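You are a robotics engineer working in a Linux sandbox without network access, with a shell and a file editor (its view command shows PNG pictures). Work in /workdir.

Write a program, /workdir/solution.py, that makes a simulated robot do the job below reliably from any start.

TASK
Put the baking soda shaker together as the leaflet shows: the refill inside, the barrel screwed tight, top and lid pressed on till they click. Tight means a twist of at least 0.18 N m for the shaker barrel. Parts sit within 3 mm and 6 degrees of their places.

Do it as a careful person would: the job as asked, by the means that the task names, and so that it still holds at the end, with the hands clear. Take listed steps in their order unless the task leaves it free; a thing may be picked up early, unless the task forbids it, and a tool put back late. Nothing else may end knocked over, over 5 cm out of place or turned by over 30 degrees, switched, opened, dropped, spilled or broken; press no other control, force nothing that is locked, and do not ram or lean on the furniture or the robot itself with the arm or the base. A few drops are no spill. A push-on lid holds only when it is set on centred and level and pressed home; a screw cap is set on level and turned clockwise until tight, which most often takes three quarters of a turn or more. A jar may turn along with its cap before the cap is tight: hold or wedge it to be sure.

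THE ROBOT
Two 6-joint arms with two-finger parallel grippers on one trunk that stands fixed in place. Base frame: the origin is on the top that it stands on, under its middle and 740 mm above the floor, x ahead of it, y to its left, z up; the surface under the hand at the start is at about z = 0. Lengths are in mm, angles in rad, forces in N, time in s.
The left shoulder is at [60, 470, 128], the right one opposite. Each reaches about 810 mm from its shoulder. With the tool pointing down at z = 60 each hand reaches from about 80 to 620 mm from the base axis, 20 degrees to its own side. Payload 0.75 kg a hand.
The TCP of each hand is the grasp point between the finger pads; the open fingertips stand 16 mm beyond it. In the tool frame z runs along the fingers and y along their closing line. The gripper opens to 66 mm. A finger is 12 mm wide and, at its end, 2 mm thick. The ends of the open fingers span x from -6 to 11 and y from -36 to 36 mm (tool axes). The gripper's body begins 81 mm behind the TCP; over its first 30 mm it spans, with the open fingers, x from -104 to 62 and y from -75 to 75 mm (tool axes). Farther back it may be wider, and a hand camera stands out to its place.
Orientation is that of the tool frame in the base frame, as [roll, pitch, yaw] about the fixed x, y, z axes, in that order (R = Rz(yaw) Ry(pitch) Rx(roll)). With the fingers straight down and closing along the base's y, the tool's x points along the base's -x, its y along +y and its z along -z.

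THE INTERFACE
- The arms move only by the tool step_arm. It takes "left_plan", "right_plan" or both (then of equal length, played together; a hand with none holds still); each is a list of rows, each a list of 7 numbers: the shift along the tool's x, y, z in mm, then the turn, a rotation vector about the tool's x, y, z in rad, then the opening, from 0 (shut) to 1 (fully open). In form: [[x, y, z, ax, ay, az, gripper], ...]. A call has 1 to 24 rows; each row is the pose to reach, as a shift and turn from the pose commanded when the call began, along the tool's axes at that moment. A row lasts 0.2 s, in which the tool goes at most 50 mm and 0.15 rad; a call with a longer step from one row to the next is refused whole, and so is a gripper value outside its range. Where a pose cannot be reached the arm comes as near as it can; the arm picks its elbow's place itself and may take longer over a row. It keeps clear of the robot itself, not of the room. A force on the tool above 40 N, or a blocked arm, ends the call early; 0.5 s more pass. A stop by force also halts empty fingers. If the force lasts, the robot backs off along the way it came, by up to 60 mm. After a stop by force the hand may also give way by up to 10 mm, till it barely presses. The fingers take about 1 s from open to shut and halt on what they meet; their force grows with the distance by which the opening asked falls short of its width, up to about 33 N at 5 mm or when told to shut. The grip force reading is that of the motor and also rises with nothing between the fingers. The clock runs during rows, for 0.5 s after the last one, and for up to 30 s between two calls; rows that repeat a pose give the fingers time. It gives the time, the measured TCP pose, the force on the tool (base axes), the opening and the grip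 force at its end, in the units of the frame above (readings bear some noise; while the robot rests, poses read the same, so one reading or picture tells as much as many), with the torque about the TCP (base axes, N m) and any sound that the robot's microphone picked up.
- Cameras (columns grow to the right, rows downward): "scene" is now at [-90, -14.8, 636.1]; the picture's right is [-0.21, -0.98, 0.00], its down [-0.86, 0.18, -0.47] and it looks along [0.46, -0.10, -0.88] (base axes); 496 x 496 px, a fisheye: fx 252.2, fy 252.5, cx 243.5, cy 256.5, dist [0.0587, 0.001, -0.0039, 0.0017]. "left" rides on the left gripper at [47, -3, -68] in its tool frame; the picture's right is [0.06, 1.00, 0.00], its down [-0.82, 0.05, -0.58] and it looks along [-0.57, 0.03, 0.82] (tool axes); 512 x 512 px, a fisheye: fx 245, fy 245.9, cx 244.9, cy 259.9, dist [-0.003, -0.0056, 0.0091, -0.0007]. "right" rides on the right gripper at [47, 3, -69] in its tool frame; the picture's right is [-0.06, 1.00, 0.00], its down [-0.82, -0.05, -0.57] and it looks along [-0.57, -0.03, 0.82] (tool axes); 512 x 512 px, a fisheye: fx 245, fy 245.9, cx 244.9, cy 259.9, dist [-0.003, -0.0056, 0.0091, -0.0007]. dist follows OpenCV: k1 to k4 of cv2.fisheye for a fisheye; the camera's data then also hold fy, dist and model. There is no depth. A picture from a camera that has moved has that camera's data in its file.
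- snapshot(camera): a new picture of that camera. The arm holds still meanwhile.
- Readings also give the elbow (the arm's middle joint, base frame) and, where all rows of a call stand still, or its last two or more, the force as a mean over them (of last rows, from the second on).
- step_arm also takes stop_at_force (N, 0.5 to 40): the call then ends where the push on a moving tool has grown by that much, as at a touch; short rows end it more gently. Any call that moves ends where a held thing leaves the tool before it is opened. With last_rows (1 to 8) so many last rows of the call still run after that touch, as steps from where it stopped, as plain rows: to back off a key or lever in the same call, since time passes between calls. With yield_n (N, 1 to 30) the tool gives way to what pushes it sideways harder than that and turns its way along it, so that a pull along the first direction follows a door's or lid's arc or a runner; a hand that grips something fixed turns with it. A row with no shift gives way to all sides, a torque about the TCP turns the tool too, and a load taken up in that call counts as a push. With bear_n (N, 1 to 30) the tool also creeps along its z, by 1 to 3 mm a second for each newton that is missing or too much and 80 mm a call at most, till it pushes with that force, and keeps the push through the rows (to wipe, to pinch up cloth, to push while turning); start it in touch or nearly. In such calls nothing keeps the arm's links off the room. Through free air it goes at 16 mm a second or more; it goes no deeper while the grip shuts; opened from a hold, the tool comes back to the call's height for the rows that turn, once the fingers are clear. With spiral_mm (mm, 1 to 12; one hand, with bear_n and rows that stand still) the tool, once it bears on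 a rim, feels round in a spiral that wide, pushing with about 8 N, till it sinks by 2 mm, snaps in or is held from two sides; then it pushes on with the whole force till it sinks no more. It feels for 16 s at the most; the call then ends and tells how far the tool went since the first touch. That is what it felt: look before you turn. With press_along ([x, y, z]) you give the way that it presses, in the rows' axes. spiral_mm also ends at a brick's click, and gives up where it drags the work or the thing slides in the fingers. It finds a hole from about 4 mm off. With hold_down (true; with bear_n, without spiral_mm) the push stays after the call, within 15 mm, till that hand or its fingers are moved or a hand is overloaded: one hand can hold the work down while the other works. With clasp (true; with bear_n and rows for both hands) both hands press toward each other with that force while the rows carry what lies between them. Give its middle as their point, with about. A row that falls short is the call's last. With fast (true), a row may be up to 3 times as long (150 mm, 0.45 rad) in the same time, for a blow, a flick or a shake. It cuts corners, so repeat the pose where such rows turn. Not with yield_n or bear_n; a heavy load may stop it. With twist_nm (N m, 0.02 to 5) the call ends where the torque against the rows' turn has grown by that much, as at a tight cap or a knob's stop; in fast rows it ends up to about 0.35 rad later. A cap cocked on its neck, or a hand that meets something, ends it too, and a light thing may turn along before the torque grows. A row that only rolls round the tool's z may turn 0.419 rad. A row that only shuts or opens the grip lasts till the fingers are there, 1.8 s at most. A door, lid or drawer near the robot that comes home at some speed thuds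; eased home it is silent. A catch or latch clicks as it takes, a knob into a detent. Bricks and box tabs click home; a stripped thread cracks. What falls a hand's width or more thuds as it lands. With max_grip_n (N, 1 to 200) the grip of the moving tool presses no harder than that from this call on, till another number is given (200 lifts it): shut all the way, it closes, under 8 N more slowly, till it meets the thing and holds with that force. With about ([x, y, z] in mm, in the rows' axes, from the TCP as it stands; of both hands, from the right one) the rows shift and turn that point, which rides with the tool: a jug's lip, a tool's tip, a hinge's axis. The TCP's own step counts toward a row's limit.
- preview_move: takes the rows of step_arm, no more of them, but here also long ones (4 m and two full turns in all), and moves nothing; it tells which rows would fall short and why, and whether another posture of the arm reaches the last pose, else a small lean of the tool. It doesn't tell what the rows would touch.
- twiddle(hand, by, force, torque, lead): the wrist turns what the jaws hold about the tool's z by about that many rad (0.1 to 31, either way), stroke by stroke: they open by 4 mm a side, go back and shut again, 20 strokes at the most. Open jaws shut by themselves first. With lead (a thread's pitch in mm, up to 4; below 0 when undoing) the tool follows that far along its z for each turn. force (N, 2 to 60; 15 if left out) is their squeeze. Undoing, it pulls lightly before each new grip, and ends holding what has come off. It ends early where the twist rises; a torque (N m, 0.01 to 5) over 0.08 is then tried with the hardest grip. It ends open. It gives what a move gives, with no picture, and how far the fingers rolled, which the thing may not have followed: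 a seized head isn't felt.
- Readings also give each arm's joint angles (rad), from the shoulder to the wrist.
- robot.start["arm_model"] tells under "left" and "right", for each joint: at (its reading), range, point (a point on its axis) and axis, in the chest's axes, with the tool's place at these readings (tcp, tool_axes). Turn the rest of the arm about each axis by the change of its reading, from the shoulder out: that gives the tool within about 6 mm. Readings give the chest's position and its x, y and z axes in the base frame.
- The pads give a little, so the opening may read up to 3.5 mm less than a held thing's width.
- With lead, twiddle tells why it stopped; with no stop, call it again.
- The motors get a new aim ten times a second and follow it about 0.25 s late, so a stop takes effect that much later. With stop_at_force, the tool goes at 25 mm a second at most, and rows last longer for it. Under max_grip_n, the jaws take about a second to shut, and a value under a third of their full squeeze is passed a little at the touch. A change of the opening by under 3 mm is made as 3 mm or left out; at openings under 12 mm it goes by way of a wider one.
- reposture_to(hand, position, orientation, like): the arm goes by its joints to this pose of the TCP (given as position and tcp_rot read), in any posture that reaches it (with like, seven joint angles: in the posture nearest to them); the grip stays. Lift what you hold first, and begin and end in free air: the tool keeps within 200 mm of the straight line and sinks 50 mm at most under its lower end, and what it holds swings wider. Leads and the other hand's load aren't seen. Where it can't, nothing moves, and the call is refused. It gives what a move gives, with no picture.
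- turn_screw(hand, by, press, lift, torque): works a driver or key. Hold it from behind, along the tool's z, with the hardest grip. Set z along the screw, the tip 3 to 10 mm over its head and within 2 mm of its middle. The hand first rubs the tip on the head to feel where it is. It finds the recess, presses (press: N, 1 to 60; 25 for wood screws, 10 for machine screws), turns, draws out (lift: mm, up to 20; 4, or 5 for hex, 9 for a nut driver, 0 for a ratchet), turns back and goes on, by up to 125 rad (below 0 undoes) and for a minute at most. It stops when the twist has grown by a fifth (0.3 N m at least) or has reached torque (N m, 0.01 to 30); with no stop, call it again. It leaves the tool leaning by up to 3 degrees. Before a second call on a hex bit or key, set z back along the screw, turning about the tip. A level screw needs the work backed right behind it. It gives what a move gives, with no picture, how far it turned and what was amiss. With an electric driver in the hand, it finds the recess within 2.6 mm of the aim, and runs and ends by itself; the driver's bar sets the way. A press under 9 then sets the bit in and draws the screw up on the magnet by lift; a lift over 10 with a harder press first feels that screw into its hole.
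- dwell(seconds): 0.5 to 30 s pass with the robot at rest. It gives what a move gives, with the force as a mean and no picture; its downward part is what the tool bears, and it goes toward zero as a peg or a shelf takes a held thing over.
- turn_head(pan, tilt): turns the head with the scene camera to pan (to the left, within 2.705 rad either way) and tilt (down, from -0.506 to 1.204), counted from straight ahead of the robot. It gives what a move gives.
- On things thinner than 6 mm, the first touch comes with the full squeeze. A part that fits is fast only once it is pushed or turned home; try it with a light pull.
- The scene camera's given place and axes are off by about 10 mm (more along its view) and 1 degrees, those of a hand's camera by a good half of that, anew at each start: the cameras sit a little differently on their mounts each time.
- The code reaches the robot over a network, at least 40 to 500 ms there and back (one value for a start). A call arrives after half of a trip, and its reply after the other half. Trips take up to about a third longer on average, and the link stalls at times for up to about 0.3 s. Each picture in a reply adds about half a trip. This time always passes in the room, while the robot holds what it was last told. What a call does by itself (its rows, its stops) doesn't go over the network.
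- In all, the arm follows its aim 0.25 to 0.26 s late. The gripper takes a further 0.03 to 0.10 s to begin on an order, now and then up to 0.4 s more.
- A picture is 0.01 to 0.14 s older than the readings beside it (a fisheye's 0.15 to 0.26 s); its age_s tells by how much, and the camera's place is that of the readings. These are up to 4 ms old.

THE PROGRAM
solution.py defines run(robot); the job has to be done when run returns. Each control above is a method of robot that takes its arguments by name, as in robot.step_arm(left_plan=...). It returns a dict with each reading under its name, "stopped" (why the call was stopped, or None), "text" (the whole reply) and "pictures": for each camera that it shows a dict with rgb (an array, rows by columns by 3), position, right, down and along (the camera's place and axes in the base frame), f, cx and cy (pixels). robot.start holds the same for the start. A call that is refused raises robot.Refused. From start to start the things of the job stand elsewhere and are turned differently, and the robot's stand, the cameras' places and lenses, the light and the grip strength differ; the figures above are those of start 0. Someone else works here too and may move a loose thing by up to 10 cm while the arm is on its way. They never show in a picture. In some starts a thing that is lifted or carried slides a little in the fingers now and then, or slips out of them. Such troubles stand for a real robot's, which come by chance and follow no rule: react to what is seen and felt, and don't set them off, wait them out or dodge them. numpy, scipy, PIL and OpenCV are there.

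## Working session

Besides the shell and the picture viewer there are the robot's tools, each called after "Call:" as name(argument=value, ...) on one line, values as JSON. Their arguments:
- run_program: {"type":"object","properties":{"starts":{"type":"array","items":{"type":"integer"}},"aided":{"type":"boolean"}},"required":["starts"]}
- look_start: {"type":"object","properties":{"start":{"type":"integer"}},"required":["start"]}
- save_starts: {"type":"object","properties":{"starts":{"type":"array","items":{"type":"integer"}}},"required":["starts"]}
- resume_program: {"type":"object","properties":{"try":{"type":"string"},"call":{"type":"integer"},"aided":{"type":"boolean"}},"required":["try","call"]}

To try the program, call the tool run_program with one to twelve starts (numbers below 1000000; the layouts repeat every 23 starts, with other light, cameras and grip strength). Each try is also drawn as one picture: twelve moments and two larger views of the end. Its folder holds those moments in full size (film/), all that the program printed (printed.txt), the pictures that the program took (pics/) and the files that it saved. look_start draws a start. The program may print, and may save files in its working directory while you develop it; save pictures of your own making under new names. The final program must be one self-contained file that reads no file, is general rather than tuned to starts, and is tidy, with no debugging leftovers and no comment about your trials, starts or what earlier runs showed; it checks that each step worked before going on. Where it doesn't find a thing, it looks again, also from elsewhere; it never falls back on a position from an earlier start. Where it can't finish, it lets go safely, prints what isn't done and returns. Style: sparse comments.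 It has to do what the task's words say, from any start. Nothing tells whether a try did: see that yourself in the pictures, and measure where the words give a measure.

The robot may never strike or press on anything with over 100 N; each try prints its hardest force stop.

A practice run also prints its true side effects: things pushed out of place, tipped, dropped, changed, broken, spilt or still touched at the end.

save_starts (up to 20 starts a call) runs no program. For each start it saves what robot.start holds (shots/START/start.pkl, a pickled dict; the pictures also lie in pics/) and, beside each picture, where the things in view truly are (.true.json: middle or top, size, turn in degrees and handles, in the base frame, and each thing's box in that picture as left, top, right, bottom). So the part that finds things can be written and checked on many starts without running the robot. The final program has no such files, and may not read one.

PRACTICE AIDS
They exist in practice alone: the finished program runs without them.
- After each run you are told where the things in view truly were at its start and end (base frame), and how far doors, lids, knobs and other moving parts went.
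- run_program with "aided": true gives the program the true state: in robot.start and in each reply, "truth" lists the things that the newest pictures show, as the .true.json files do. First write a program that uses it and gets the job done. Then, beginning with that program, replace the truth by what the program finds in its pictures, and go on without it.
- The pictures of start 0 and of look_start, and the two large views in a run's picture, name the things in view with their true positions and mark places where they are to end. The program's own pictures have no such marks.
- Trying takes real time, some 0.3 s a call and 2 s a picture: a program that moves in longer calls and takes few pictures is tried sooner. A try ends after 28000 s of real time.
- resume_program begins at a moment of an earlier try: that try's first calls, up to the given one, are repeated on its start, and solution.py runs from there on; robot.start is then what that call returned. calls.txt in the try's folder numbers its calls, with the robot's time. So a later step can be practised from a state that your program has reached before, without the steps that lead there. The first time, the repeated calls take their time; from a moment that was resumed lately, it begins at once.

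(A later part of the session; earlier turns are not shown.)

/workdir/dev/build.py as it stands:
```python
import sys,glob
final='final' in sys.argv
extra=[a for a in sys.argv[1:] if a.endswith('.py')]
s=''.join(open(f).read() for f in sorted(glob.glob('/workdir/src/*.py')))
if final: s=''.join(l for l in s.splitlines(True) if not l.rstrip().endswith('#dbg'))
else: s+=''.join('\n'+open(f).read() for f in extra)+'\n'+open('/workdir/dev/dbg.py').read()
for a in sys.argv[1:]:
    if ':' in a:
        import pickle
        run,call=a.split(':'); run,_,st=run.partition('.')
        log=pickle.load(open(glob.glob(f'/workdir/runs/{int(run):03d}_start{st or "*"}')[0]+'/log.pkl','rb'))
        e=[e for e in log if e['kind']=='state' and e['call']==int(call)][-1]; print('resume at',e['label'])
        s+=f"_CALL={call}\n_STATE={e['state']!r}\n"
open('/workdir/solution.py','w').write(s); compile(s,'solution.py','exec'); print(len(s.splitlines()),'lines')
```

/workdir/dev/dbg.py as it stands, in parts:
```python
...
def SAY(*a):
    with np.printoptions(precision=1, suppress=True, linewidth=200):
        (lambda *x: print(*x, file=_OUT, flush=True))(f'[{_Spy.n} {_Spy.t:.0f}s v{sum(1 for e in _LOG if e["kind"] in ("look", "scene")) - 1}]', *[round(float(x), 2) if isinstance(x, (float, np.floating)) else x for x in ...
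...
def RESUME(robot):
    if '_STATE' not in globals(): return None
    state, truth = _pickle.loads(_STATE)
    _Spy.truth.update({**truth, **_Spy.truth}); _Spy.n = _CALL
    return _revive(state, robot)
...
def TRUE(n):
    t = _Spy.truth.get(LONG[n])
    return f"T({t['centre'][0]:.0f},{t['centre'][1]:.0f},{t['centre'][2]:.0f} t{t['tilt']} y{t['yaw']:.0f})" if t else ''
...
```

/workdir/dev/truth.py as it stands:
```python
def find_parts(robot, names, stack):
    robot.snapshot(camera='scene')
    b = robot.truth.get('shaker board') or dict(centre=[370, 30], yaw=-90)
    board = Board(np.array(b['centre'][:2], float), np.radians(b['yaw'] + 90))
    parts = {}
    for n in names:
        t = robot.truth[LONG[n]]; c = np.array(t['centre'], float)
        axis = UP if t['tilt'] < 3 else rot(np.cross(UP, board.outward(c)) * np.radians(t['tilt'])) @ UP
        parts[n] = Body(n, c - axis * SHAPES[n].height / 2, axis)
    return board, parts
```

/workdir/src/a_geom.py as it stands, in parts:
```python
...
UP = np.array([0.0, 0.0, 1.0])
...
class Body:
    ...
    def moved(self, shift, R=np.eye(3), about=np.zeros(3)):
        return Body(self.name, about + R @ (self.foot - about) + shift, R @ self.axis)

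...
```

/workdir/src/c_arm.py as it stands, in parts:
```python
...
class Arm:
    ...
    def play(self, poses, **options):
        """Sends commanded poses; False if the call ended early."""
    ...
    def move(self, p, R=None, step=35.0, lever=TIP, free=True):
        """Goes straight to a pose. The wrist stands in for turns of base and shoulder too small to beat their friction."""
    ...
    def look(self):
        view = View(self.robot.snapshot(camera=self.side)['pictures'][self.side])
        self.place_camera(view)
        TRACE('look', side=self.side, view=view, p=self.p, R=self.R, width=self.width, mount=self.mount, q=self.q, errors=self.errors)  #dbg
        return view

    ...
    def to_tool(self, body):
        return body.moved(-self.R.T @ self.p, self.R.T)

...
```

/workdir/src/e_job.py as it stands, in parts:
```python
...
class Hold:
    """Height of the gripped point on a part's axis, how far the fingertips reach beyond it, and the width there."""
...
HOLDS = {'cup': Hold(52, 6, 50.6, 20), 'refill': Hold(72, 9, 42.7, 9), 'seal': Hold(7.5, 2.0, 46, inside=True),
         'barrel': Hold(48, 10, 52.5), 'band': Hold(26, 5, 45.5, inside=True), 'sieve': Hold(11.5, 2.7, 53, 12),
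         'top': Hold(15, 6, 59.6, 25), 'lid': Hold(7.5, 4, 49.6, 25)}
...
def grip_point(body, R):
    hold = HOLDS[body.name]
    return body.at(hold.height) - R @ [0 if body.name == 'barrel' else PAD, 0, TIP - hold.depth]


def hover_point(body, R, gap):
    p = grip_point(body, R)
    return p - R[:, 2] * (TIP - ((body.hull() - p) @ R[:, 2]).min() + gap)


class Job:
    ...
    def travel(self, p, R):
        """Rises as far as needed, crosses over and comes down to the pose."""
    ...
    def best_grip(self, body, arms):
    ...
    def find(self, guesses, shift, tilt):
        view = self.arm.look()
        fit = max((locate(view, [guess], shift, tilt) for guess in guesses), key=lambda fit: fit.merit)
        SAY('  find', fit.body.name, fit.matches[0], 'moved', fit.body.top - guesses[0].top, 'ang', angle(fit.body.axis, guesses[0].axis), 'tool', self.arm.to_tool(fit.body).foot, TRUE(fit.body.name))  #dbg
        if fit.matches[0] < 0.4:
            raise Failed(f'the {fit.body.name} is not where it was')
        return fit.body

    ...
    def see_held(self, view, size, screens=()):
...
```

```bash
cd /workdir; cat runs/027*/say.txt | cut -c1-240; head -5 runs/026*/calls.txt; tail -3 runs/026*/calls.txt;  tail -3 runs/025*/calls.txt
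```

```text
[1 42s v-1] [0.  0.  0.  0.  0.  0.  0.7] {} w 44.0 g 0.1 p [255.6, 120.2, 118.1] [4.9, -8.3, -0.7] T(306,396,13 t0 y-92) T(254,125,38 t0 y15) T(256,251,50 t0 y135)
[3 45s v-1] [0.  0.  0.  0.  0.  0.  0.7] {} w 44.0 g 0.1 p [255.5, 120.3, 118.3] [3.0, -5.4, -1.3] T(306,396,13 t0 y-92) T(254,125,38 t0 y15) T(256,251,50 t0 y135)
[5 47s v-1] [ 0.   0.  -6.   0.   0.   0.   0.7] {} w 44.0 g 0.1 p [254.5, 121.3, 119.9] [0.8, -1.0, -6.3] T(306,396,13 t0 y-92) T(254,125,38 t0 y15) T(256,251,50 t0 y135)
[7 48s v-1] [ 0.   0.  -3.   0.   0.   0.   0.7] {} w 44.0 g 0.2 p [254.1, 121.8, 122.9] [0.9, -2.3, -6.9] T(306,396,13 t0 y-92) T(254,125,38 t0 y15) T(256,251,50 t0 y135)
[9 50s v-1] [ 0.   0.  -3.   0.   0.   0.   0.7] {} w 44.0 g 0.0 p [253.9, 122.1, 126.0] [1.3, -1.9, -5.4] T(306,396,13 t0 y-92) T(254,125,38 t0 y15) T(256,251,50 t0 y135)
[11 52s v-1] [ 0.   0.  -3.   0.   0.   0.   0.7] {} w 44.0 g 0.1 p [253.9, 122.4, 128.1] [1.4, -1.2, -6.3] T(306,396,13 t0 y-92) T(254,125,38 t0 y15) T(256,251,50 t0 y135)
[13 54s v-1] [ 0.   0.  -3.   0.   0.   0.   0.7] {} w 44.0 g 0.0 p [253.9, 122.6, 131.8] [-0.1, -1.7, -5.3] T(306,396,13 t0 y-92) T(254,125,38 t0 y15) T(256,251,50 t0 y135)
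[15 55s v-1] [ 0.   0.  -3.   0.   0.   0.   0.7] {} w 44.0 g 0.0 p [253.8, 122.6, 134.2] [1.7, -1.4, -5.7] T(306,396,13 t0 y-92) T(254,125,38 t0 y15) T(256,251,50 t0 y135)
[17 57s v-1] [ 0.   0.  -3.   0.   0.   0.   0.7] {} w 44.0 g 0.0 p [253.5, 123.0, 137.8] [0.8, -2.0, -5.7] T(306,396,13 t0 y-92) T(254,125,38 t0 y15) T(256,251,50 t0 y135)
[19 59s v-1] [ 0.   0.  -3.   0.   0.   0.   0.7] {} w 44.0 g 0.1 p [253.0, 123.9, 140.8] [1.7, -0.3, -5.4] T(306,396,13 t0 y-92) T(254,125,38 t0 y15) T(256,251,50 t0 y135)
1 0.2 s snapshot
2 2.3 s reposture_to
3 2.6 s snapshot
4 5.5 s reposture_to
5 6.8 s turn_head
186 274.9 s step_arm
187 275.2 s snapshot
188 277.2 s step_arm
183 261.3 s snapshot
184 262.9 s step_arm
185 263.1 s snapshot
```

Call:
resume_program(try="026_start19", call=170, aided=true)

```text
start 19: the program ran to its end; ended at 269 s after 20 calls; force stops 0; side effects: sh seal is still touched; picture: runs/028_start19/film.png
truly, at the start (base frame, mm): shaker cup middle [254.0, 125.0, 38.0], turned 15.0 degrees; baking soda refill middle [256.0, 251.0, 50.0], turned 135.0 degrees; shaker seal middle [306.0, 396.0, 13.0], turned -92.0 degrees; grip band middle [280.0, 0.0, 23.0], turned -22.0 degrees; lump sieve middle [197.0, -228.0, 17.0], turned 31.0 degrees; shaker barrel middle [218.0, 374.0, 38.0], turned -32.0 degrees; sprinkler top middle [298.0, -173.0, 25.0], turned 11.0 degrees; shaker lid middle [109.0, 76.0, 6.0], turned -167.0 degrees; shaker board middle [357.0, 84.0, 5.0], turned -92.0 degrees; shaker leaflet middle [677.0, 80.0, 133.0], turned -90.0 degrees
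truly, at the end (base frame, mm): shaker cup middle [222.0, -10.0, 38.0], turned 8.0 degrees; baking soda refill middle [222.0, -9.0, 55.0], turned -143.0 degrees; shaker seal middle [222.0, -11.0, 86.0], turned 87.0 degrees; grip band middle [375.0, 124.0, 23.0], turned -6.0 degrees; lump sieve middle [197.0, -228.0, 17.0], turned 31.0 degrees; shaker barrel middle [218.0, 374.0, 38.0], turned -32.0 degrees; sprinkler top middle [298.0, -173.0, 25.0], turned 11.0 degrees; shaker lid middle [109.0, 76.0, 6.0], turned -167.0 degrees; shaker board middle [357.0, 84.0, 5.0], turned -92.0 degrees
real 44 cpu 0
```

```bash
cd /workdir; cat runs/028*/say.txt | cut -c1-240
```

```text
[1 252s v-1] [0.  0.  0.  0.  0.  0.  0.7] {} w 44.6 g 1.0 p [231.2, -1.0, 82.7] [3.6, -9.6, 3.3] T(223,-10,66 t1 y87) T(222,-10,38 t0 y8) T(222,-9,55 t0 y-142)
[3 255s v-1] [0.  0.  0.  0.  0.  0.  0.7] {} w 44.6 g 1.0 p [231.2, -1.1, 82.7] [3.4, -8.9, 2.4] T(223,-10,66 t1 y87) T(222,-10,38 t0 y8) T(222,-9,55 t0 y-142)
[5 256s v-1] [ 0.   0.  -6.   0.   0.   0.   0.7] {} w 44.6 g 0.6 p [230.8, -0.4, 85.3] [-1.1, 5.5, -3.8] T(222,-10,69 t1 y87) T(222,-10,38 t0 y8) T(222,-9,55 t1 y-142)
[7 258s v-1] [ 0.   0.  -3.   0.   0.   0.   0.7] {} w 44.6 g 0.1 p [231.1, -0.6, 87.4] [-2.3, 3.9, -4.6] T(222,-10,71 t1 y87) T(222,-10,38 t0 y8) T(222,-9,55 t1 y-143)
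[9 260s v-1] [ 0.   0.  -3.   0.   0.   0.   0.7] {} w 44.3 g 0.1 p [231.1, -0.9, 90.1] [-1.4, 5.3, -3.9] T(222,-10,73 t1 y87) T(222,-10,38 t0 y8) T(222,-9,55 t0 y-143)
[11 262s v-1] [ 0.   0.  -3.   0.   0.   0.   0.7] {} w 44.3 g 0.5 p [231.3, -1.1, 93.0] [-1.4, 4.7, -4.3] T(223,-11,76 t1 y87) T(222,-10,38 t0 y8) T(222,-9,55 t0 y-143)
[13 263s v-1] [ 0.   0.  -3.   0.   0.   0.   0.7] {} w 44.3 g 0.1 p [231.3, -0.7, 94.2] [-1.8, 1.9, -4.4] T(222,-10,78 t1 y87) T(222,-10,38 t0 y8) T(222,-9,55 t1 y-143)
[15 265s v-1] [ 0.   0.  -3.   0.   0.   0.   0.7] {} w 44.3 g 0.1 p [231.4, -1.3, 97.6] [-0.2, 2.4, -4.7] T(222,-11,81 t1 y87) T(222,-10,38 t0 y8) T(222,-9,55 t0 y-143)
[17 267s v-1] [ 0.   0.  -3.   0.   0.   0.   0.7] {} w 44.3 g 0.0 p [231.4, -1.3, 100.8] [-0.3, 2.7, -4.1] T(223,-11,84 t1 y87) T(222,-10,38 t0 y8) T(222,-9,55 t0 y-143)
[19 269s v-1] [ 0.   0.  -3.   0.   0.   0.   0.7] {} w 44.3 g 0.1 p [231.0, -1.1, 101.9] [-0.8, 2.2, -4.6] T(222,-10,85 t1 y87) T(222,-10,38 t0 y8) T(222,-9,55 t0 y-143)
```

```bash
cd /workdir; cat > dev/e8.py <<'E'
def run(robot):
    def st(rows, **k):
        r = robot.step_arm(left_plan=rows, **k)
        SAY(np.array(rows[-1]), k, 'w', r['left_width'], 'g', r['left_grip_force'], 'p', r['left_position'], r['left_ft_force'], TRUE('seal'), TRUE('cup'), TRUE('refill'))
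        robot.snapshot(camera='left')
    g = 44.5/66
    st([[0,0,-10*k,0,0,0,g] for k in (1,2,3,4,4)])
    st([[20*k,0,0,0,0,0,g] for k in (1,2,3,4,4)])
    for w in (41.3, 38, 34.5, 31):
        st([[0,0,0,0,0,0,w/66]]*5)
E
python3 dev/build.py dev/e8.py
```

```text
1190 lines
```

Call:
resume_program(try="028_start19", call=190, aided=true)

```text
start 19: the program ran to its end; ended at 282 s after 12 calls; force stops 0; side effects: sh seal is still touched; picture: runs/029_start19/film.png
truly, at the start (base frame, mm): shaker cup middle [254.0, 125.0, 38.0], turned 15.0 degrees; baking soda refill middle [256.0, 251.0, 50.0], turned 135.0 degrees; shaker seal middle [306.0, 396.0, 13.0], turned -92.0 degrees; grip band middle [280.0, 0.0, 23.0], turned -22.0 degrees; lump sieve middle [197.0, -228.0, 17.0], turned 31.0 degrees; shaker barrel middle [218.0, 374.0, 38.0], turned -32.0 degrees; sprinkler top middle [298.0, -173.0, 25.0], turned 11.0 degrees; shaker lid middle [109.0, 76.0, 6.0], turned -167.0 degrees; shaker board middle [357.0, 84.0, 5.0], turned -92.0 degrees; shaker leaflet middle [677.0, 80.0, 133.0], turned -90.0 degrees
truly, at the end (base frame, mm): shaker cup middle [222.0, -10.0, 38.0], turned 8.0 degrees; baking soda refill middle [222.0, -9.0, 55.0], turned -143.0 degrees; shaker seal middle [154.0, -57.0, 134.0], turned 86.0 degrees; grip band middle [375.0, 124.0, 23.0], turned -6.0 degrees; lump sieve middle [197.0, -228.0, 17.0], turned 31.0 degrees; shaker barrel middle [218.0, 374.0, 38.0], turned -32.0 degrees; sprinkler top middle [298.0, -173.0, 25.0], turned 11.0 degrees; shaker lid middle [109.0, 76.0, 6.0], turned -167.0 degrees; shaker board middle [357.0, 84.0, 5.0], turned -92.0 degrees
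real 22 cpu 0
```

```bash
cd /workdir; cat runs/029*/say.txt | cut -c1-240; ls runs/029*/pics | tail -14; python3 - <<'E'
import cv2,glob,numpy as np
fs=sorted(glob.glob('/workdir/runs/029*/pics/*left.png'))[-6:]
ims=[cv2.resize(cv2.imread(f)[120:320,150:350],(600,600),interpolation=cv2.INTER_CUBIC) for f in fs]
cv2.imwrite('/tmp/a.png',np.vstack([np.hstack(ims[:3]),np.hstack(ims[3:])]))
E
```

```text
[1 271s v-1] [  0.    0.  -40.    0.    0.    0.    0.7] {} w 44.3 g 0.1 p [231.6, -2.7, 140.1] [1.5, -2.5, -5.7] T(222,-12,124 t1 y86) T(222,-10,38 t0 y8) T(222,-9,55 t0 y-143)
[3 273s v-1] [80.   0.   0.   0.   0.   0.   0.7] {} w 44.3 g 0.1 p [160.8, -41.8, 150.4] [-2.3, 15.1, -4.9] T(151,-52,134 t2 y86) T(222,-10,38 t0 y8) T(222,-9,55 t0 y-143)
[5 275s v-1] [0.  0.  0.  0.  0.  0.  0.6] {} w 41.5 g 0.1 p [160.7, -41.9, 150.4] [-2.6, 13.6, -3.6] T(152,-53,134 t2 y86) T(222,-10,38 t0 y8) T(222,-9,55 t0 y-143)
[7 277s v-1] [0.  0.  0.  0.  0.  0.  0.6] {} w 38.4 g 0.1 p [160.7, -41.9, 150.1] [-0.4, 0.4, 1.2] T(152,-54,134 t2 y86) T(222,-10,38 t0 y8) T(222,-9,55 t0 y-143)
[9 279s v-1] [0.  0.  0.  0.  0.  0.  0.5] {} w 34.4 g 0.1 p [160.8, -42.1, 150.7] [-3.5, 15.7, -4.3] T(154,-56,135 t2 y86) T(222,-10,38 t0 y8) T(222,-9,55 t0 y-143)
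[11 281s v-1] [0.  0.  0.  0.  0.  0.  0.5] {} w 31.3 g 0.1 p [160.7, -42.0, 150.4] [-0.2, 0.4, 2.0] T(154,-57,134 t2 y86) T(222,-10,38 t0 y8) T(222,-9,55 t0 y-143)
227_left.json
227_left.png
229_left.json
229_left.png
231_left.json
231_left.png
233_left.json
233_left.png
235_left.json
235_left.png
238_left.json
238_left.png
240_left.json
240_left.png
```

View /tmp/a.png

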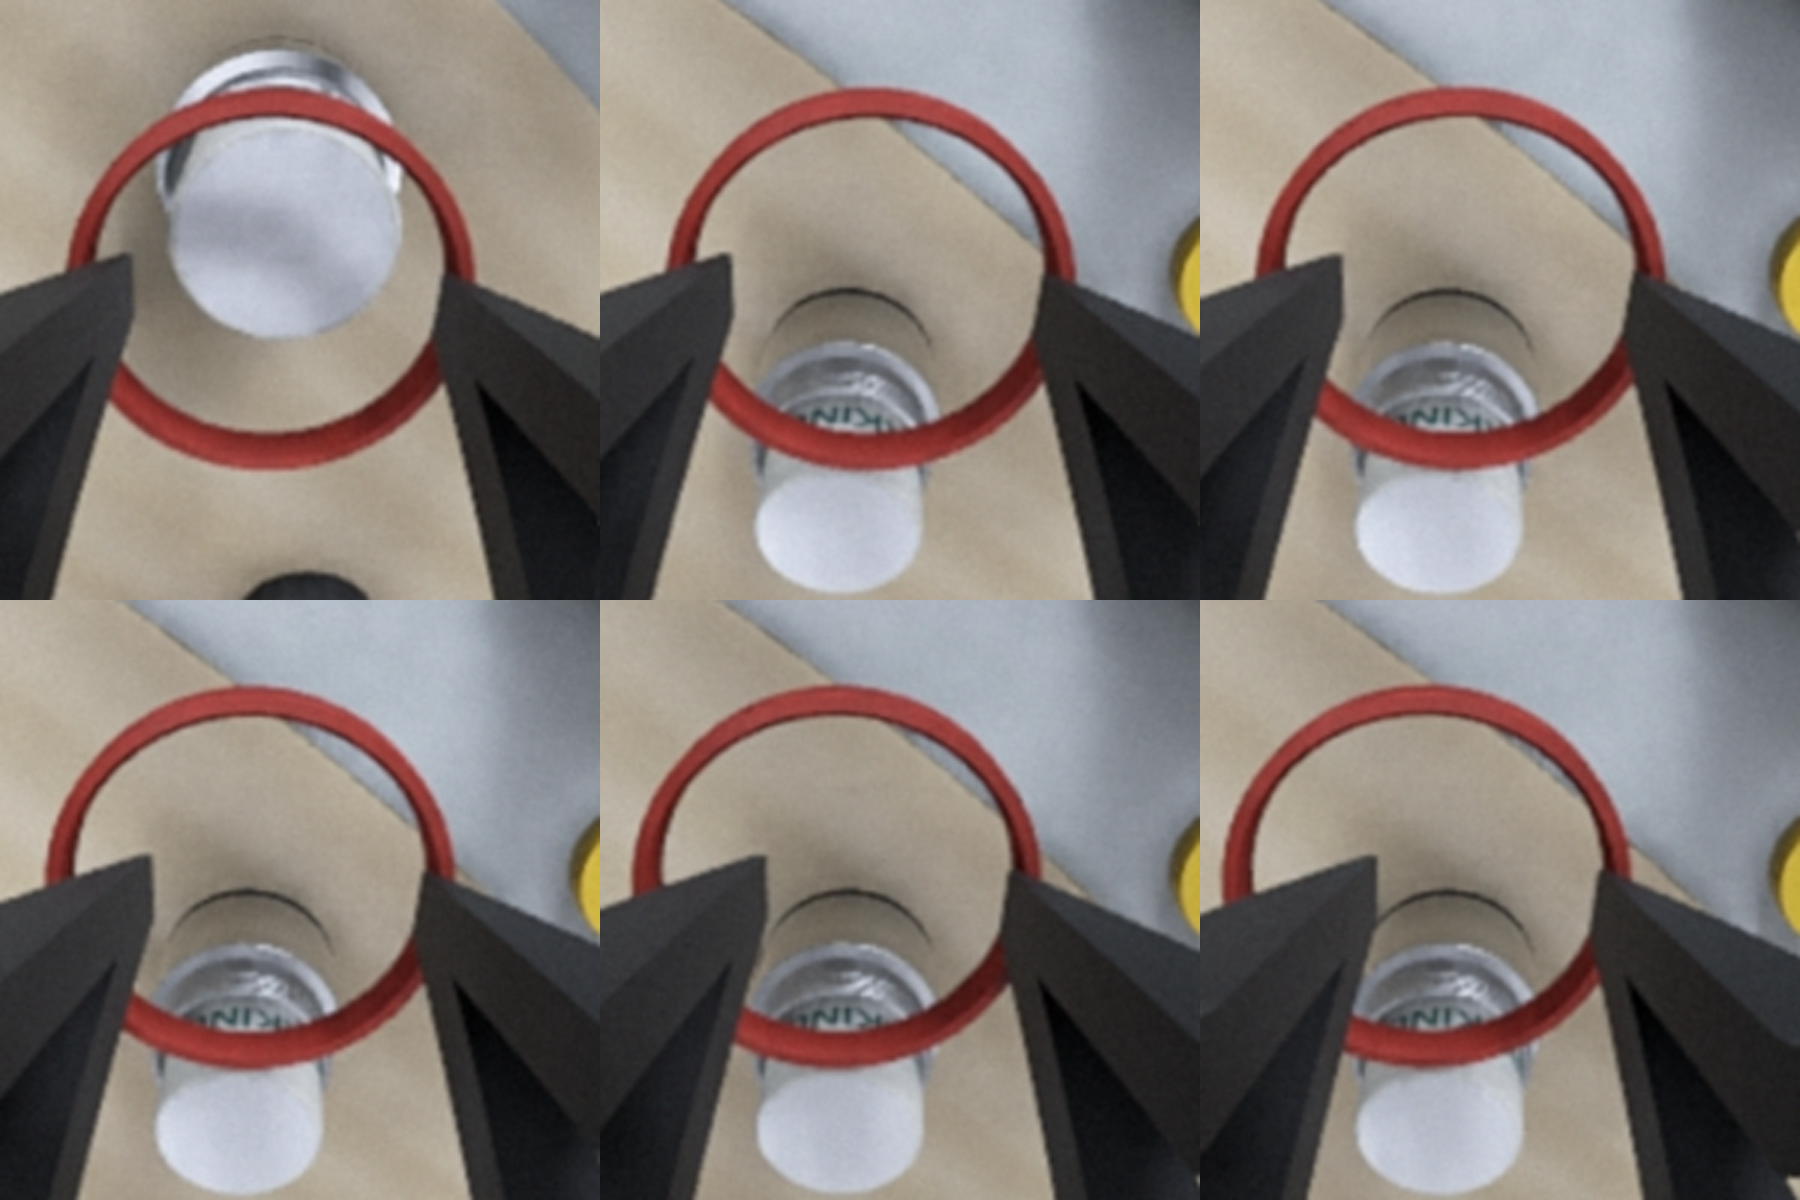

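```bash
cd /workdir; for r in 021 022 023; do echo == $r; cut -c1-200 runs/$r*/say.txt | head -40; done
```

```text
== 021
[1 147s v-1] [0, 0, 0, 0, 0, 0, 0] {'max_grip_n': 1} w 45.6 g 0.4 z 26.7 T(308,397,13 t0 y-96)
[2 148s v-1] [0, 0, 0, 0, 0, 0, 0] {'max_grip_n': 1} w 39.7 g 0.5 z 26.7 T(308,397,13 t0 y-96)
[3 150s v-1] [0, 0, 0, 0, 0, 0, 0] {'max_grip_n': 1} w 33.2 g 1.5 z 26.5 T(308,397,13 t0 y-96)
[4 151s v-1] [0, 0, 0, 0, 0, 0, 0] {'max_grip_n': 1} w 28.8 g 3.4 z 26.6 T(308,397,13 t0 y-95)
[6 153s v-1] [0, 0, -20, 0, 0, 0, 0] {'max_grip_n': 1} w 28.8 g 3.1 z 43.0 T(305,398,29 t0 y-95)
[8 155s v-1] [0, 0, 0, 0, 0, 0, 0] {'max_grip_n': 1} w 28.8 g 3.5 z 43.5 T(306,397,30 t0 y-95)
[9 158s v-1] [0, 0, 0, 0, 0, 0, 0] {'max_grip_n': 1} w 28.8 g 2.3 z 43.9 T(306,397,30 t0 y-95)
[10 160s v-1] [0, 0, 0, 0, 0, 0, 0] {'max_grip_n': 1} w 28.8 g 2.5 z 44.4 T(306,397,31 t0 y-95)
[11 162s v-1] [0, 0, 0, 0, 0, 0, 0] {'max_grip_n': 1} w 28.8 g 3.1 z 44.7 T(307,397,31 t0 y-95)
[13 164s v-1] [0, 0, 20, 0, 0, 0, 0] {'max_grip_n': 1} w 28.8 g 3.4 z 28.7 T(311,396,15 t1 y-95)
[14 166s v-1] [0, 0, 0, 0, 0, 0, 1] {'max_grip_n': 1} w 66.0 g 0.1 z 27.4 T(311,396,13 t0 y-94)
[15 169s v-1] [0, 0, 0, 0, 0, 0, 0] {'max_grip_n': 1.5} w 28.5 g 3.1 z 27.2 T(309,397,13 t0 y-92)
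[16 170s v-1] [0, 0, 0, 0, 0, 0, 0] {'max_grip_n': 1.5} w 28.5 g 3.8 z 27.2 T(309,397,13 t0 y-92)
[17 171s v-1] [0, 0, 0, 0, 0, 0, 0] {'max_grip_n': 1.5} w 28.5 g 3.5 z 27.2 T(309,397,13 t0 y-92)
[18 172s v-1] [0, 0, 0, 0, 0, 0, 0] {'max_grip_n': 1.5} w 28.5 g 3.8 z 27.2 T(309,397,13 t0 y-92)
[20 174s v-1] [0, 0, -20, 0, 0, 0, 0] {'max_grip_n': 1.5} w 28.5 g 3.2 z 42.3 T(305,397,28 t1 y-92)
[22 176s v-1] [0, 0, 0, 0, 0, 0, 0] {'max_grip_n': 1.5} w 28.5 g 3.0 z 43.0 T(306,397,29 t1 y-92)
[23 179s v-1] [0, 0, 0, 0, 0, 0, 0] {'max_grip_n': 1.5} w 28.5 g 3.0 z 43.4 T(306,397,29 t0 y-92)
[24 181s v-1] [0, 0, 0, 0, 0, 0, 0] {'max_grip_n': 1.5} w 28.5 g 3.0 z 43.7 T(306,397,29 t0 y-92)
[25 184s v-1] [0, 0, 0, 0, 0, 0, 0] {'max_grip_n': 1.5} w 28.5 g 3.6 z 44.0 T(307,396,30 t0 y-92)
[27 186s v-1] [0, 0, 20, 0, 0, 0, 0] {'max_grip_n': 1.5} w 28.5 g 3.7 z 29.2 T(310,396,15 t1 y-92)
[28 187s v-1] [0, 0, 0, 0, 0, 0, 1] {'max_grip_n': 1.5} w 66.0 g 0.1 z 28.8 T(310,396,13 t0 y-92)
[29 190s v-1] [0, 0, 0, 0, 0, 0, 0] {'max_grip_n': 2} w 31.6 g 1.0 z 27.3 T(309,397,13 t0 y-91)
[30 191s v-1] [0, 0, 0, 0, 0, 0, 0] {'max_grip_n': 2} w 31.6 g 1.4 z 27.2 T(309,397,13 t0 y-91)
[31 192s v-1] [0, 0, 0, 0, 0, 0, 0] {'max_grip_n': 2} w 31.6 g 2.1 z 27.2 T(309,397,13 t0 y-91)
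[32 193s v-1] [0, 0, 0, 0, 0, 0, 0] {'max_grip_n': 2} w 31.6 g 1.6 z 27.2 T(309,397,13 t0 y-91)
[34 195s v-1] [0, 0, -20, 0, 0, 0, 0] {'max_grip_n': 2} w 31.6 g 1.4 z 41.7 T(305,397,27 t0 y-91)
[36 198s v-1] [0, 0, 0, 0, 0, 0, 0] {'max_grip_n': 2} w 31.6 g 1.7 z 42.4 T(305,397,28 t0 y-91)
[37 200s v-1] [0, 0, 0, 0, 0, 0, 0] {'max_grip_n': 2} w 31.6 g 2.0 z 42.8 T(306,397,28 t0 y-91)
[38 202s v-1] [0, 0, 0, 0, 0, 0, 0] {'max_grip_n': 2} w 31.6 g 1.5 z 43.4 T(306,397,29 t0 y-91)
[39 205s v-1] [0, 0, 0, 0, 0, 0, 0] {'max_grip_n': 2} w 31.6 g 0.9 z 43.7 T(306,397,29 t0 y-91)
[41 207s v-1] [0, 0, 20, 0, 0, 0, 0] {'max_grip_n': 2} w 31.6 g 1.0 z 29.4 T(310,396,15 t1 y-91)
[42 208s v-1] [0, 0, 0, 0, 0, 0, 1] {'max_grip_n': 2} w 65.7 g 0.0 z 28.1 T(310,396,13 t0 y-91)
[43 211s v-1] [0, 0, 0, 0, 0, 0, 0] {'max_grip_n': 3} w 28.5 g 3.1 z 27.3 T(309,396,13 t0 y-91)
[44 212s v-1] [0, 0, 0, 0, 0, 0, 0] {'max_grip_n': 3} w 28.5 g 3.1 z 27.3 T(309,396,13 t0 y-91)
[45 213s v-1] [0, 0, 0, 0, 0, 0, 0] {'max_grip_n': 3} w 28.5 g 2.9 z 27.3 T(309,396,13 t0 y-91)
[46 214s v-1] [0, 0, 0, 0, 0, 0, 0] {'max_grip_n': 3} w 28.5 g 3.6 z 27.3 T(309,396,13 t0 y-91)
[48 216s v-1] [0, 0, -20, 0, 0, 0, 0] {'max_grip_n': 3} w 28.5 g 3.7 z 41.7 T(305,397,27 t1 y-91)
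[50 219s v-1] [0, 0, 0, 0, 0, 0, 0] {'max_grip_n': 3} w 28.5 g 3.0 z 42.6 T(305,397,28 t0 y-91)
[51 221s v-1] [0, 0, 0, 0, 0, 0, 0] {'max_grip_n': 3} w 28.5 g 3.4 z 43.0 T(306,397,28 t0 y-91)
== 022
[1 147s v-1] [  0   0 -24   0   0   0   1] {'max_grip_n': 200} w 66.0 g 0.1 z 46.9 T(308,397,13 t0 y-97)
[2 148s v-1] [0.  0.  0.  0.  0.  0.  0.5] {} w 36.0 g 0.1 z 47.4 T(308,397,13 t0 y-97)
[3 150s v-1] [ 0.   0.  24.   0.   0.   0.   0.5] {} w 36.0 g 0.1 z 31.2 T(308,397,13 t0 y-97)
[4 151s v-1] [0.  0.  0.  0.  0.  0.  0.7] {} w 45.9 g 0.0 z 30.1 T(311,396,13 t0 y-97)
[5 152s v-1] [0.  0.  0.  0.  0.  0.  0.7] {} w 45.9 g 0.1 z 30.0 T(310,396,13 t0 y-97)
[7 154s v-1] [  0.    0.  -20.    0.    0.    0.    0.7] {} w 45.9 g 0.1 z 43.1 T(306,398,13 t0 y-97)
[9 158s v-1] [0.  0.  0.  0.  0.  0.  0.7] {} w 45.9 g 0.2 z 43.9 T(306,398,13 t0 y-97)
[10 162s v-1] [0.  0.  0.  0.  0.  0.  0.7] {} w 45.9 g 0.1 z 44.4 T(306,398,13 t0 y-97)
[11 166s v-1] [0.  0.  0.  0.  0.  0.  0.7] {} w 45.9 g 0.0 z 44.9 T(306,398,13 t0 y-97)
[12 167s v-1] [0.  0.  0.  0.  0.  0.  0.5] {} w 36.0 g 0.1 z 45.0 T(306,398,13 t0 y-97)
[13 168s v-1] [ 0.   0.  20.   0.   0.   0.   0.5] {} w 36.0 g 0.0 z 30.5 T(306,398,13 t0 y-97)
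[14 170s v-1] [0.  0.  0.  0.  0.  0.  0.7] {} w 45.3 g 0.1 z 30.2 T(311,396,15 t3 y-98)
[15 171s v-1] [0.  0.  0.  0.  0.  0.  0.7] {} w 45.3 g 0.0 z 30.2 T(311,396,15 t3 y-98)
[17 172s v-1] [  0.    0.  -20.    0.    0.    0.    0.7] {} w 45.3 g 0.1 z 42.0 T(306,397,27 t2 y-98)
[19 177s v-1] [0.  0.  0.  0.  0.  0.  0.7] {} w 45.3 g 0.1 z 43.0 T(306,397,27 t2 y-98)
[20 181s v-1] [0.  0.  0.  0.  0.  0.  0.7] {} w 45.3 g 0.2 z 43.5 T(307,397,28 t2 y-98)
[21 185s v-1] [0.  0.  0.  0.  0.  0.  0.7] {} w 45.3 g 0.0 z 43.9 T(307,397,28 t2 y-98)
[22 186s v-1] [0.  0.  0.  0.  0.  0.  0.5] {} w 35.3 g 0.1 z 44.6 T(307,397,13 t0 y-98)
[23 188s v-1] [ 0.   0.  20.   0.   0.   0.   0.5] {} w 35.3 g 0.1 z 31.5 T(307,397,13 t0 y-98)
[24 193s v-1] [0.  0.  0.  0.  0.  0.  0.8] {} w 47.1 g 0.0 z 31.0 T(310,397,13 t0 y-96)
[25 194s v-1] [0.  0.  0.  0.  0.  0.  0.8] {} w 47.1 g 0.0 z 31.0 T(310,397,13 t0 y-96)
[27 196s v-1] [  0.    0.  -20.    0.    0.    0.    0.8] {} w 47.1 g 0.1 z 41.2 T(307,398,23 t1 y-96)
[29 200s v-1] [0.  0.  0.  0.  0.  0.  0.8] {} w 47.1 g 0.1 z 42.0 T(308,397,24 t1 y-96)
[30 204s v-1] [0.  0.  0.  0.  0.  0.  0.8] {} w 47.1 g 0.0 z 42.9 T(308,397,25 t1 y-96)
[31 208s v-1] [0.  0.  0.  0.  0.  0.  0.8] {} w 47.1 g 0.0 z 43.4 T(309,397,25 t1 y-96)
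[32 210s v-1] [0.  0.  0.  0.  0.  0.  0.5] {} w 36.3 g 0.0 z 43.6 T(308,397,13 t0 y-95)
[33 211s v-1] [ 0.   0.  20.   0.   0.   0.   0.5] {} w 36.3 g 0.0 z 29.3 T(308,397,13 t0 y-95)
[34 217s v-1] [0.  0.  0.  0.  0.  0.  0.8] {} w 45.9 g 0.0 z 28.8 T(310,397,13 t0 y-95)
[35 218s v-1] [0.  0.  0.  0.  0.  0.  0.8] {} w 45.9 g 0.2 z 28.8 T(310,397,13 t0 y-95)
[37 220s v-1] [  0.    0.  -20.    0.    0.    0.    0.8] {} w 45.9 g 0.1 z 41.8 T(305,398,26 t1 y-96)
[39 224s v-1] [0.  0.  0.  0.  0.  0.  0.8] {} w 45.9 g 0.0 z 42.6 T(306,398,27 t1 y-96)
[40 228s v-1] [0.  0.  0.  0.  0.  0.  0.8] {} w 45.9 g 0.0 z 43.1 T(306,398,27 t1 y-96)
[41 232s v-1] [0.  0.  0.  0.  0.  0.  0.8] {} w 45.9 g 0.0 z 43.6 T(306,398,28 t1 y-95)
[42 233s v-1] [0.  0.  0.  0.  0.  0.  0.5] {} w 36.0 g 0.0 z 43.8 T(307,397,13 t0 y-95)
[43 235s v-1] [ 0.   0.  20.   0.   0.   0.   0.5] {} w 36.0 g 0.1 z 30.1 T(307,397,13 t0 y-95)
[44 240s v-1] [0. 0. 0. 0. 0. 0. 1.] {} w 46.2 g 0.2 z 29.3 T(310,397,13 t0 y-95)
[45 241s v-1] [0. 0. 0. 0. 0. 0. 1.] {} w 46.2 g 0.1 z 29.3 T(310,397,13 t0 y-95)
[47 243s v-1] [  0.   0. -20.   0.   0.   0.   1.] {} w 46.5 g 0.0 z 41.6 T(305,398,25 t1 y-95)
[49 248s v-1] [0. 0. 0. 0. 0. 0. 1.] {} w 46.5 g 0.1 z 42.7 T(306,398,27 t1 y-95)
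[50 251s v-1] [0. 0. 0. 0. 0. 0. 1.] {} w 46.5 g 0.0 z 43.2 T(306,398,27 t1 y-95)
== 023
[139 0s v-1] CHECK seal
[139 0s v-1] grip plan seal left room 29.07 lean 0.0 q [ 0.3 -0.1  2.4 -0.1  0.9 -2.2]
[139 0s v-1] travel left [304.4 394.8  68. ] room 27.2 z 117.61 23
[142 207s v0]   find seal 0.79 moved [ 7.2 -1.   0.6] ang 1.3 tool [ 8.3  5.5 57.6] T(306,396,13 t0 y-92)
[144 209s v1]   find seal 0.73 moved [0.7 0.4 0.8] ang 0.2 tool [ 3.5 -1.4 34.1] T(306,396,13 t0 y-92)
[146 210s v2]   find seal 0.75 moved [ 0.1 -0.2 -0.3] ang 0.13 tool [ 2.6  0.2 31.3] T(306,396,13 t0 y-92)
[148 212s v3]   find seal 0.72 moved [-0.1  0.1  0.2] ang 0.26 tool [-0.1 -3.  21.8] T(306,396,13 t0 y-92)
[150 214s v4]   find seal 0.73 moved [ 0.3  0.3 -0.5] ang 0.53 tool [ 1.3 -0.5 21.5] T(306,396,13 t0 y-92)
[150 214s v4]   miss [-0.6 -0.6  0.5]
[152 221s v4] gripped seal 46.5 0.0
[154 222s v5]   held seal 0.72 foot [ 2.2  0.3 21.2] axis [-0.3 -0.3] w 46.5
[154 222s v5] CHECK holding seal
[154 222s v5] travel left [266.8  16.6 129.9] room 34.61 z 150.0 46
[159 237s v6]   held seal 0.68 foot [ 2.1  0.3 22.6] axis [ 3.3 -0.6] w 46.8
[159 237s v6]   stack [0.78, 0.72] moved [-0.3  2.   0.2] cup [221.3  -9.2   8.8] [-0.2  0.3] side [0.  0.3]
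[162 241s v7]   held seal 0.68 foot [ 2.1  0.3 22.8] axis [ 3.4 -0.6] w 46.8
[162 241s v7]   stack [0.63, 0.67] moved [ 0.  -0.2  0. ] cup [220.9  -9.1   9. ] [0.3 0.1] side [0.  0.6]
[162 241s v7]   gate refill goal 4 gap 5.26 off [-0.9 -0.5 -0. ] F [ 3.1 -8.9  2.5] R(0,1,88.0 t2)
[164 242s v8]   held seal 0.67 foot [ 2.1  0.3 22.7] axis [ 3.3 -0.6] w 46.8
[164 242s v8]   stack [0.58, 0.6] moved [ 0.1 -0.   0.6] cup [220.7  -9.    8.4] [ 0.4 -0.2] side [0.  0.5]
[164 242s v8]   gate refill goal 3 gap 3.91 off [-0.9  0.1 -0. ] F [ 1.6 -8.4  3.1] R(0,1,87.0 t2)
[166 244s v9]   held seal 0.68 foot [ 2.1  0.3 22.7] axis [ 3.4 -0.6] w 46.8
[166 244s v9]   stack [0.63, 0.61] moved [0.2 0.  0.3] cup [220.6  -9.    8.7] [ 0.3 -0.3] side [0.  0.5]
[166 244s v9]   gate refill goal 3 gap 2.85 off [-1.1  0.1 -0.1] F [ 2.9 -7.8  3.5] R(0,1,86.0 t2)
[168 246s v10]   held seal 0.68 foot [ 2.1  0.3 22.7] axis [ 3.4 -0.6] w 46.8
[168 246s v10]   stack [0.57, 0.64] moved [-0.4  0.1  0.7] cup [220.6  -9.2   8.3] [0.6 0.1] side [0.  1.2]
[168 246s v10]   gate refill goal 3 gap 1.57 off [1.5 0.1 0.1] F [-5.2 12.9 -3.3] R(-1,1,84.0 t2)
[170 248s v11]   held seal 0.69 foot [ 2.1  0.3 22.8] axis [ 3.5 -0.7] w 46.8
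[170 248s v11]   stack [0.63, 0.59] moved [-0.  -0.   0.8] cup [220.9  -9.5   8.2] [0.3 0.4] side [0.  0.8]
[170 248s v11]   gate refill goal 3 gap 2.22 off [-2.5 -0.2 -0.1] F [-1.5  4.3 -3.5] R(2,3,85.0 t3)
[172 249s v12]   held seal 0.68 foot [ 2.1  0.3 22.7] axis [ 3.3 -0.7] w 46.8
[172 249s v12]   stack [0.62, 0.56] moved [ 0.   0.1 -0.3] cup [220.9  -8.8   9.3] [ 0.2 -0.3] side [0.  0.4]
[172 249s v12]   gate refill goal 3 gap 0.3 off [-1.7  1.1 -0.1] F [  6.1 -15.7   1. ] R(0,2,84.0 t3)
[174 251s v13]   held seal 0.69 foot [ 2.1  0.3 22.7] axis [ 3.5 -0.7] w 46.8
[174 251s v13]   stack [0.56, 0.64] moved [ 0.1 -0.1 -0.3] cup [220.8  -9.1   9.3] [ 0.4 -0.1] side [0.  0.5]
[174 251s v13]   gate refill goal 3 gap 1.59 off [-1.9  0.4 -0.1] F [-0.9  4.3 -3.8] R(0,2,85.0 t3)
[176 253s v14]   held seal 0.69 foot [ 2.1  0.3 22.8] axis [ 3.5 -0.7] w 46.8
[176 253s v14]   stack [0.56, 0.63] moved [ 0.1 -0.1  0.5] cup [221.1  -9.2   8.5] [-0.  -0.1] side [0.  0.6]
[176 253s v14]   gate refill goal 3 gap 2.76 off [-0.8  0.3 -0.1] F [-0.3 -2.  -1.9] R(0,2,86.0 t3)
[178 255s v15]   held seal 0.68 foot [ 2.1  0.3 22.8] axis [ 3.6 -0.7] w 46.8
```

```bash
cd /workdir; cat > dev/e9.py <<'E'
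def run(robot):
    job = RESUME(robot)
    arm = job.arm = job.arms[0]
    body = job.parts['seal']
    _, R = job.best_grip(body, [arm])
    job.travel(hover_point(body, R, 35), R)
    body = job.find([body], 10, 4)
    arm.grip = 38 / 66
    for k in range(20):
        depth, cmd = (2, 3, 4, 2.5, 3.5)[k % 5], (48.5, 50.5)[k % 2]
        HOLDS['seal'] = Hold(8, depth, 46, inside=True)
        arm.grip = 38 / 66
        arm.move(hover_point(body, R, 6), R)
        body = job.find([body], 3, 1)
        for _ in range(4):
            arm.move(grip_point(body, R), R, step=6, free=False)
            body = job.find([body], 1.2, 1)
            miss = (grip_point(body, arm.R) - arm.p) @ arm.R
            if abs(miss[0]) < 1.5 and abs(miss[1]) < 1.2 and abs(miss[2]) < 1.2:
                break
        arm.grip = cmd / 66
        arm.play([arm.aim] * 2)
        w0, t0 = arm.width, TRUE('seal')
        arm.move(arm.p + 12 * UP, step=6)
        arm.play([arm.aim] * 10)
        w1, t1 = arm.width, TRUE('seal')
        job.held = arm.to_tool(body.moved(12 * UP))
        try: job.see_held(arm.look(), 1.5)
        except Dropped: pass
        foot = job.held.foot
        arm.grip = 43.2 / 66
        arm.play([arm.aim] * 2)
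        robot.snapshot(camera='left')
        w2, t2 = arm.width, TRUE('seal')
        arm.grip = 38 / 66
        arm.play([arm.aim] * 2)
        SAY('RES depth %.1f cmd %.1f' % (depth - miss[2], cmd), miss[:2], w0, t0, '|', w1, t1, foot, '|', w2, t2, TRUE('seal'))
        job.held = None
E
python3 dev/build.py dev/truth.py dev/e9.py 19:139
```

```text
resume at seal
1231 lines
```

Call:
resume_program(try="019_start19", call=139, aided=true)

```text
start 19: the program ran to its end; ended at 493 s after 237 calls; force stops 0; side effects: none; picture: runs/030_start19/film.png
truly, at the start (base frame, mm): shaker cup middle [254.0, 125.0, 38.0], turned 15.0 degrees; baking soda refill middle [256.0, 251.0, 50.0], turned 135.0 degrees; shaker seal middle [306.0, 396.0, 13.0], turned -92.0 degrees; grip band middle [280.0, 0.0, 23.0], turned -22.0 degrees; lump sieve middle [197.0, -228.0, 17.0], turned 31.0 degrees; shaker barrel middle [218.0, 374.0, 38.0], turned -32.0 degrees; sprinkler top middle [298.0, -173.0, 25.0], turned 11.0 degrees; shaker lid middle [109.0, 76.0, 6.0], turned -167.0 degrees; shaker board middle [357.0, 84.0, 5.0], turned -92.0 degrees; shaker leaflet middle [677.0, 80.0, 133.0], turned -90.0 degrees
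truly, at the end (base frame, mm): shaker cup middle [222.0, -10.0, 38.0], turned 8.0 degrees; baking soda refill middle [222.0, -9.0, 55.0], turned -142.0 degrees; shaker seal middle [346.0, 406.0, 13.0], turned -82.0 degrees; grip band middle [375.0, 124.0, 23.0], turned -6.0 degrees; lump sieve middle [197.0, -228.0, 17.0], turned 31.0 degrees; shaker barrel middle [218.0, 374.0, 38.0], turned -32.0 degrees; sprinkler top middle [298.0, -173.0, 25.0], turned 11.0 degrees; shaker lid middle [109.0, 76.0, 6.0], turned -167.0 degrees; shaker board middle [357.0, 84.0, 5.0], turned -92.0 degrees
real 369 cpu 17
```

```bash
cd /workdir; grep -E "RES|Trace|Fail" runs/030*/say.txt | cut -c1-240
```

```text
[153 220s v3] RES depth 1.0 cmd 48.5 [ 0.4 -0.8] 46.8 T(307,395,14 t2 y-91) | 49.0 T(307,396,13 t0 y-91) [ 3.9 -2.9 22.6] | 43.1 T(307,396,13 t0 y-91) T(307,396,13 t0 y-91)
[166 239s v7] RES depth 2.3 cmd 50.5 [-0.9 -0.4] 46.2 T(308,396,13 t0 y-94) | 46.2 T(309,397,26 t0 y-94) [ 1.9 -0.1 21. ] | 42.2 T(310,396,13 t0 y-93) T(310,396,13 t0 y-93)
[177 250s v10] RES depth 3.3 cmd 48.5 [-0.4 -0.6] 45.9 T(311,396,13 t0 y-94) | 45.9 T(314,396,26 t0 y-94) [ 1.7 -0.1 20.5] | 41.9 T(315,396,13 t0 y-94) T(315,396,13 t0 y-94)
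[188 263s v13] RES depth 2.2 cmd 50.5 [-0.9 -0.8] 47.4 T(318,397,13 t0 y-87) | 47.4 T(319,397,26 t0 y-87) [ 4.  -0.1 22.1] | 41.9 T(319,397,13 t0 y-87) T(319,397,13 t0 y-87)
[199 275s v16] RES depth 2.9 cmd 48.5 [1.3 0.6] 46.8 T(319,397,13 t0 y-87) | 46.8 T(319,398,26 t0 y-87) [ 2.6  0.2 21. ] | 42.8 T(320,399,13 t0 y-88) T(320,399,13 t0 y-88)
[210 287s v19] RES depth 1.0 cmd 50.5 [-0.  -0.2] 48.7 T(322,400,13 t0 y-88) | 50.8 T(322,400,13 t0 y-88) [ 4.9  0.2 25.7] | 42.8 T(322,400,13 t0 y-88) T(322,400,13 t0 y-88)
[221 300s v22] RES depth 2.4 cmd 48.5 [ 1.  -0.7] 46.8 T(322,400,13 t0 y-88) | 46.8 T(321,400,26 t0 y-88) [ 3.1  0.2 20.5] | 41.9 T(322,401,13 t0 y-88) T(322,401,13 t0 y-88)
[236 320s v27] RES depth 4.4 cmd 50.5 [0.1 1. ] 45.9 T(323,401,14 t0 y-88) | 45.9 T(323,401,27 t0 y-89) [ 2.2  0.  20.1] | 43.1 T(324,401,13 t0 y-88) T(324,401,13 t0 y-88)
[247 332s v30] RES depth 2.1 cmd 48.5 [1.  0.8] 47.1 T(325,402,13 t0 y-85) | 47.1 T(326,402,26 t0 y-85) [ 4.3  0.  21.9] | 42.2 T(325,402,13 t0 y-85) T(325,402,13 t0 y-85)
[258 349s v33] RES depth 4.6 cmd 50.5 [0.7 0.8] 45.0 T(325,402,14 t2 y-85) | 45.0 T(326,402,26 t2 y-85) [ 3.2  0.4 17.6] | 41.9 T(326,401,13 t0 y-85) T(326,401,13 t0 y-85)
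[269 361s v36] RES depth 2.2 cmd 48.5 [ 0.7 -0. ] 46.8 T(326,401,13 t0 y-85) | 46.8 T(326,402,26 t0 y-85) [ 2.7  0.1 21.6] | 41.9 T(327,402,13 t0 y-85) T(327,402,13 t0 y-85)
[280 378s v39] RES depth 2.9 cmd 50.5 [ 0.  -0.5] 46.5 T(327,403,13 t0 y-85) | 46.5 T(329,403,25 t0 y-85) [ 2.3 -0.1 20.5] | 42.5 T(330,403,13 t0 y-85) T(330,403,13 t0 y-85)
[291 395s v42] RES depth 4.9 cmd 48.5 [-0.3  0.2] 43.7 T(331,403,14 t2 y-85) | 43.7 T(332,403,27 t2 y-85) [ 2.1  0.3 17.6] | 43.1 T(332,403,13 t0 y-85) T(332,403,13 t0 y-85)
[308 412s v48] RES depth 2.1 cmd 50.5 [-0.6 -0.6] 47.1 T(333,404,13 t0 y-89) | 47.1 T(333,404,25 t0 y-89) [ 3.4  0.2 21.7] | 42.2 T(333,404,13 t0 y-88) T(333,404,13 t0 y-88)
[319 424s v51] RES depth 4.0 cmd 48.5 [0.8 0.1] 45.9 T(333,404,13 t1 y-88) | 45.9 T(335,404,27 t1 y-88) [ 2.8  0.3 19.5] | 42.2 T(335,404,13 t0 y-88) T(335,404,13 t0 y-88)
[330 437s v54] RES depth 2.2 cmd 50.5 [ 0.  -0.2] 47.1 T(337,405,13 t0 y-85) | 47.1 T(337,405,26 t0 y-85) [ 2.8  0.  21.9] | 41.9 T(338,405,13 t0 y-85) T(338,405,13 t0 y-85)
[341 449s v57] RES depth 2.7 cmd 48.5 [0.  0.3] 45.9 T(338,406,13 t0 y-85) | 45.9 T(337,405,25 t0 y-85) [ 1.6  0.  21.5] | 42.8 T(338,406,13 t0 y-85) T(338,406,13 t0 y-85)
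[352 466s v60] RES depth 3.8 cmd 50.5 [ 0.7 -0.1] 45.9 T(338,406,13 t1 y-85) | 45.9 T(339,406,25 t1 y-85) [ 2.9  0.1 19.3] | 41.9 T(339,406,13 t0 y-85) T(339,406,13 t0 y-85)
[363 478s v63] RES depth 1.4 cmd 48.5 [-0.  -0.2] 47.1 T(341,407,13 t0 y-82) | 47.1 T(342,406,25 t0 y-82) [ 3.6 -0.1 21.9] | 42.5 T(342,406,13 t0 y-82) T(342,406,13 t0 y-82)
[376 492s v67] RES depth 3.3 cmd 50.5 [-0.3 -0.6] 46.5 T(343,406,13 t0 y-82) | 46.5 T(344,406,25 t0 y-82) [ 2.3 -0.3 20.7] | 42.5 T(346,406,13 t0 y-82) T(346,406,13 t0 y-82)
```

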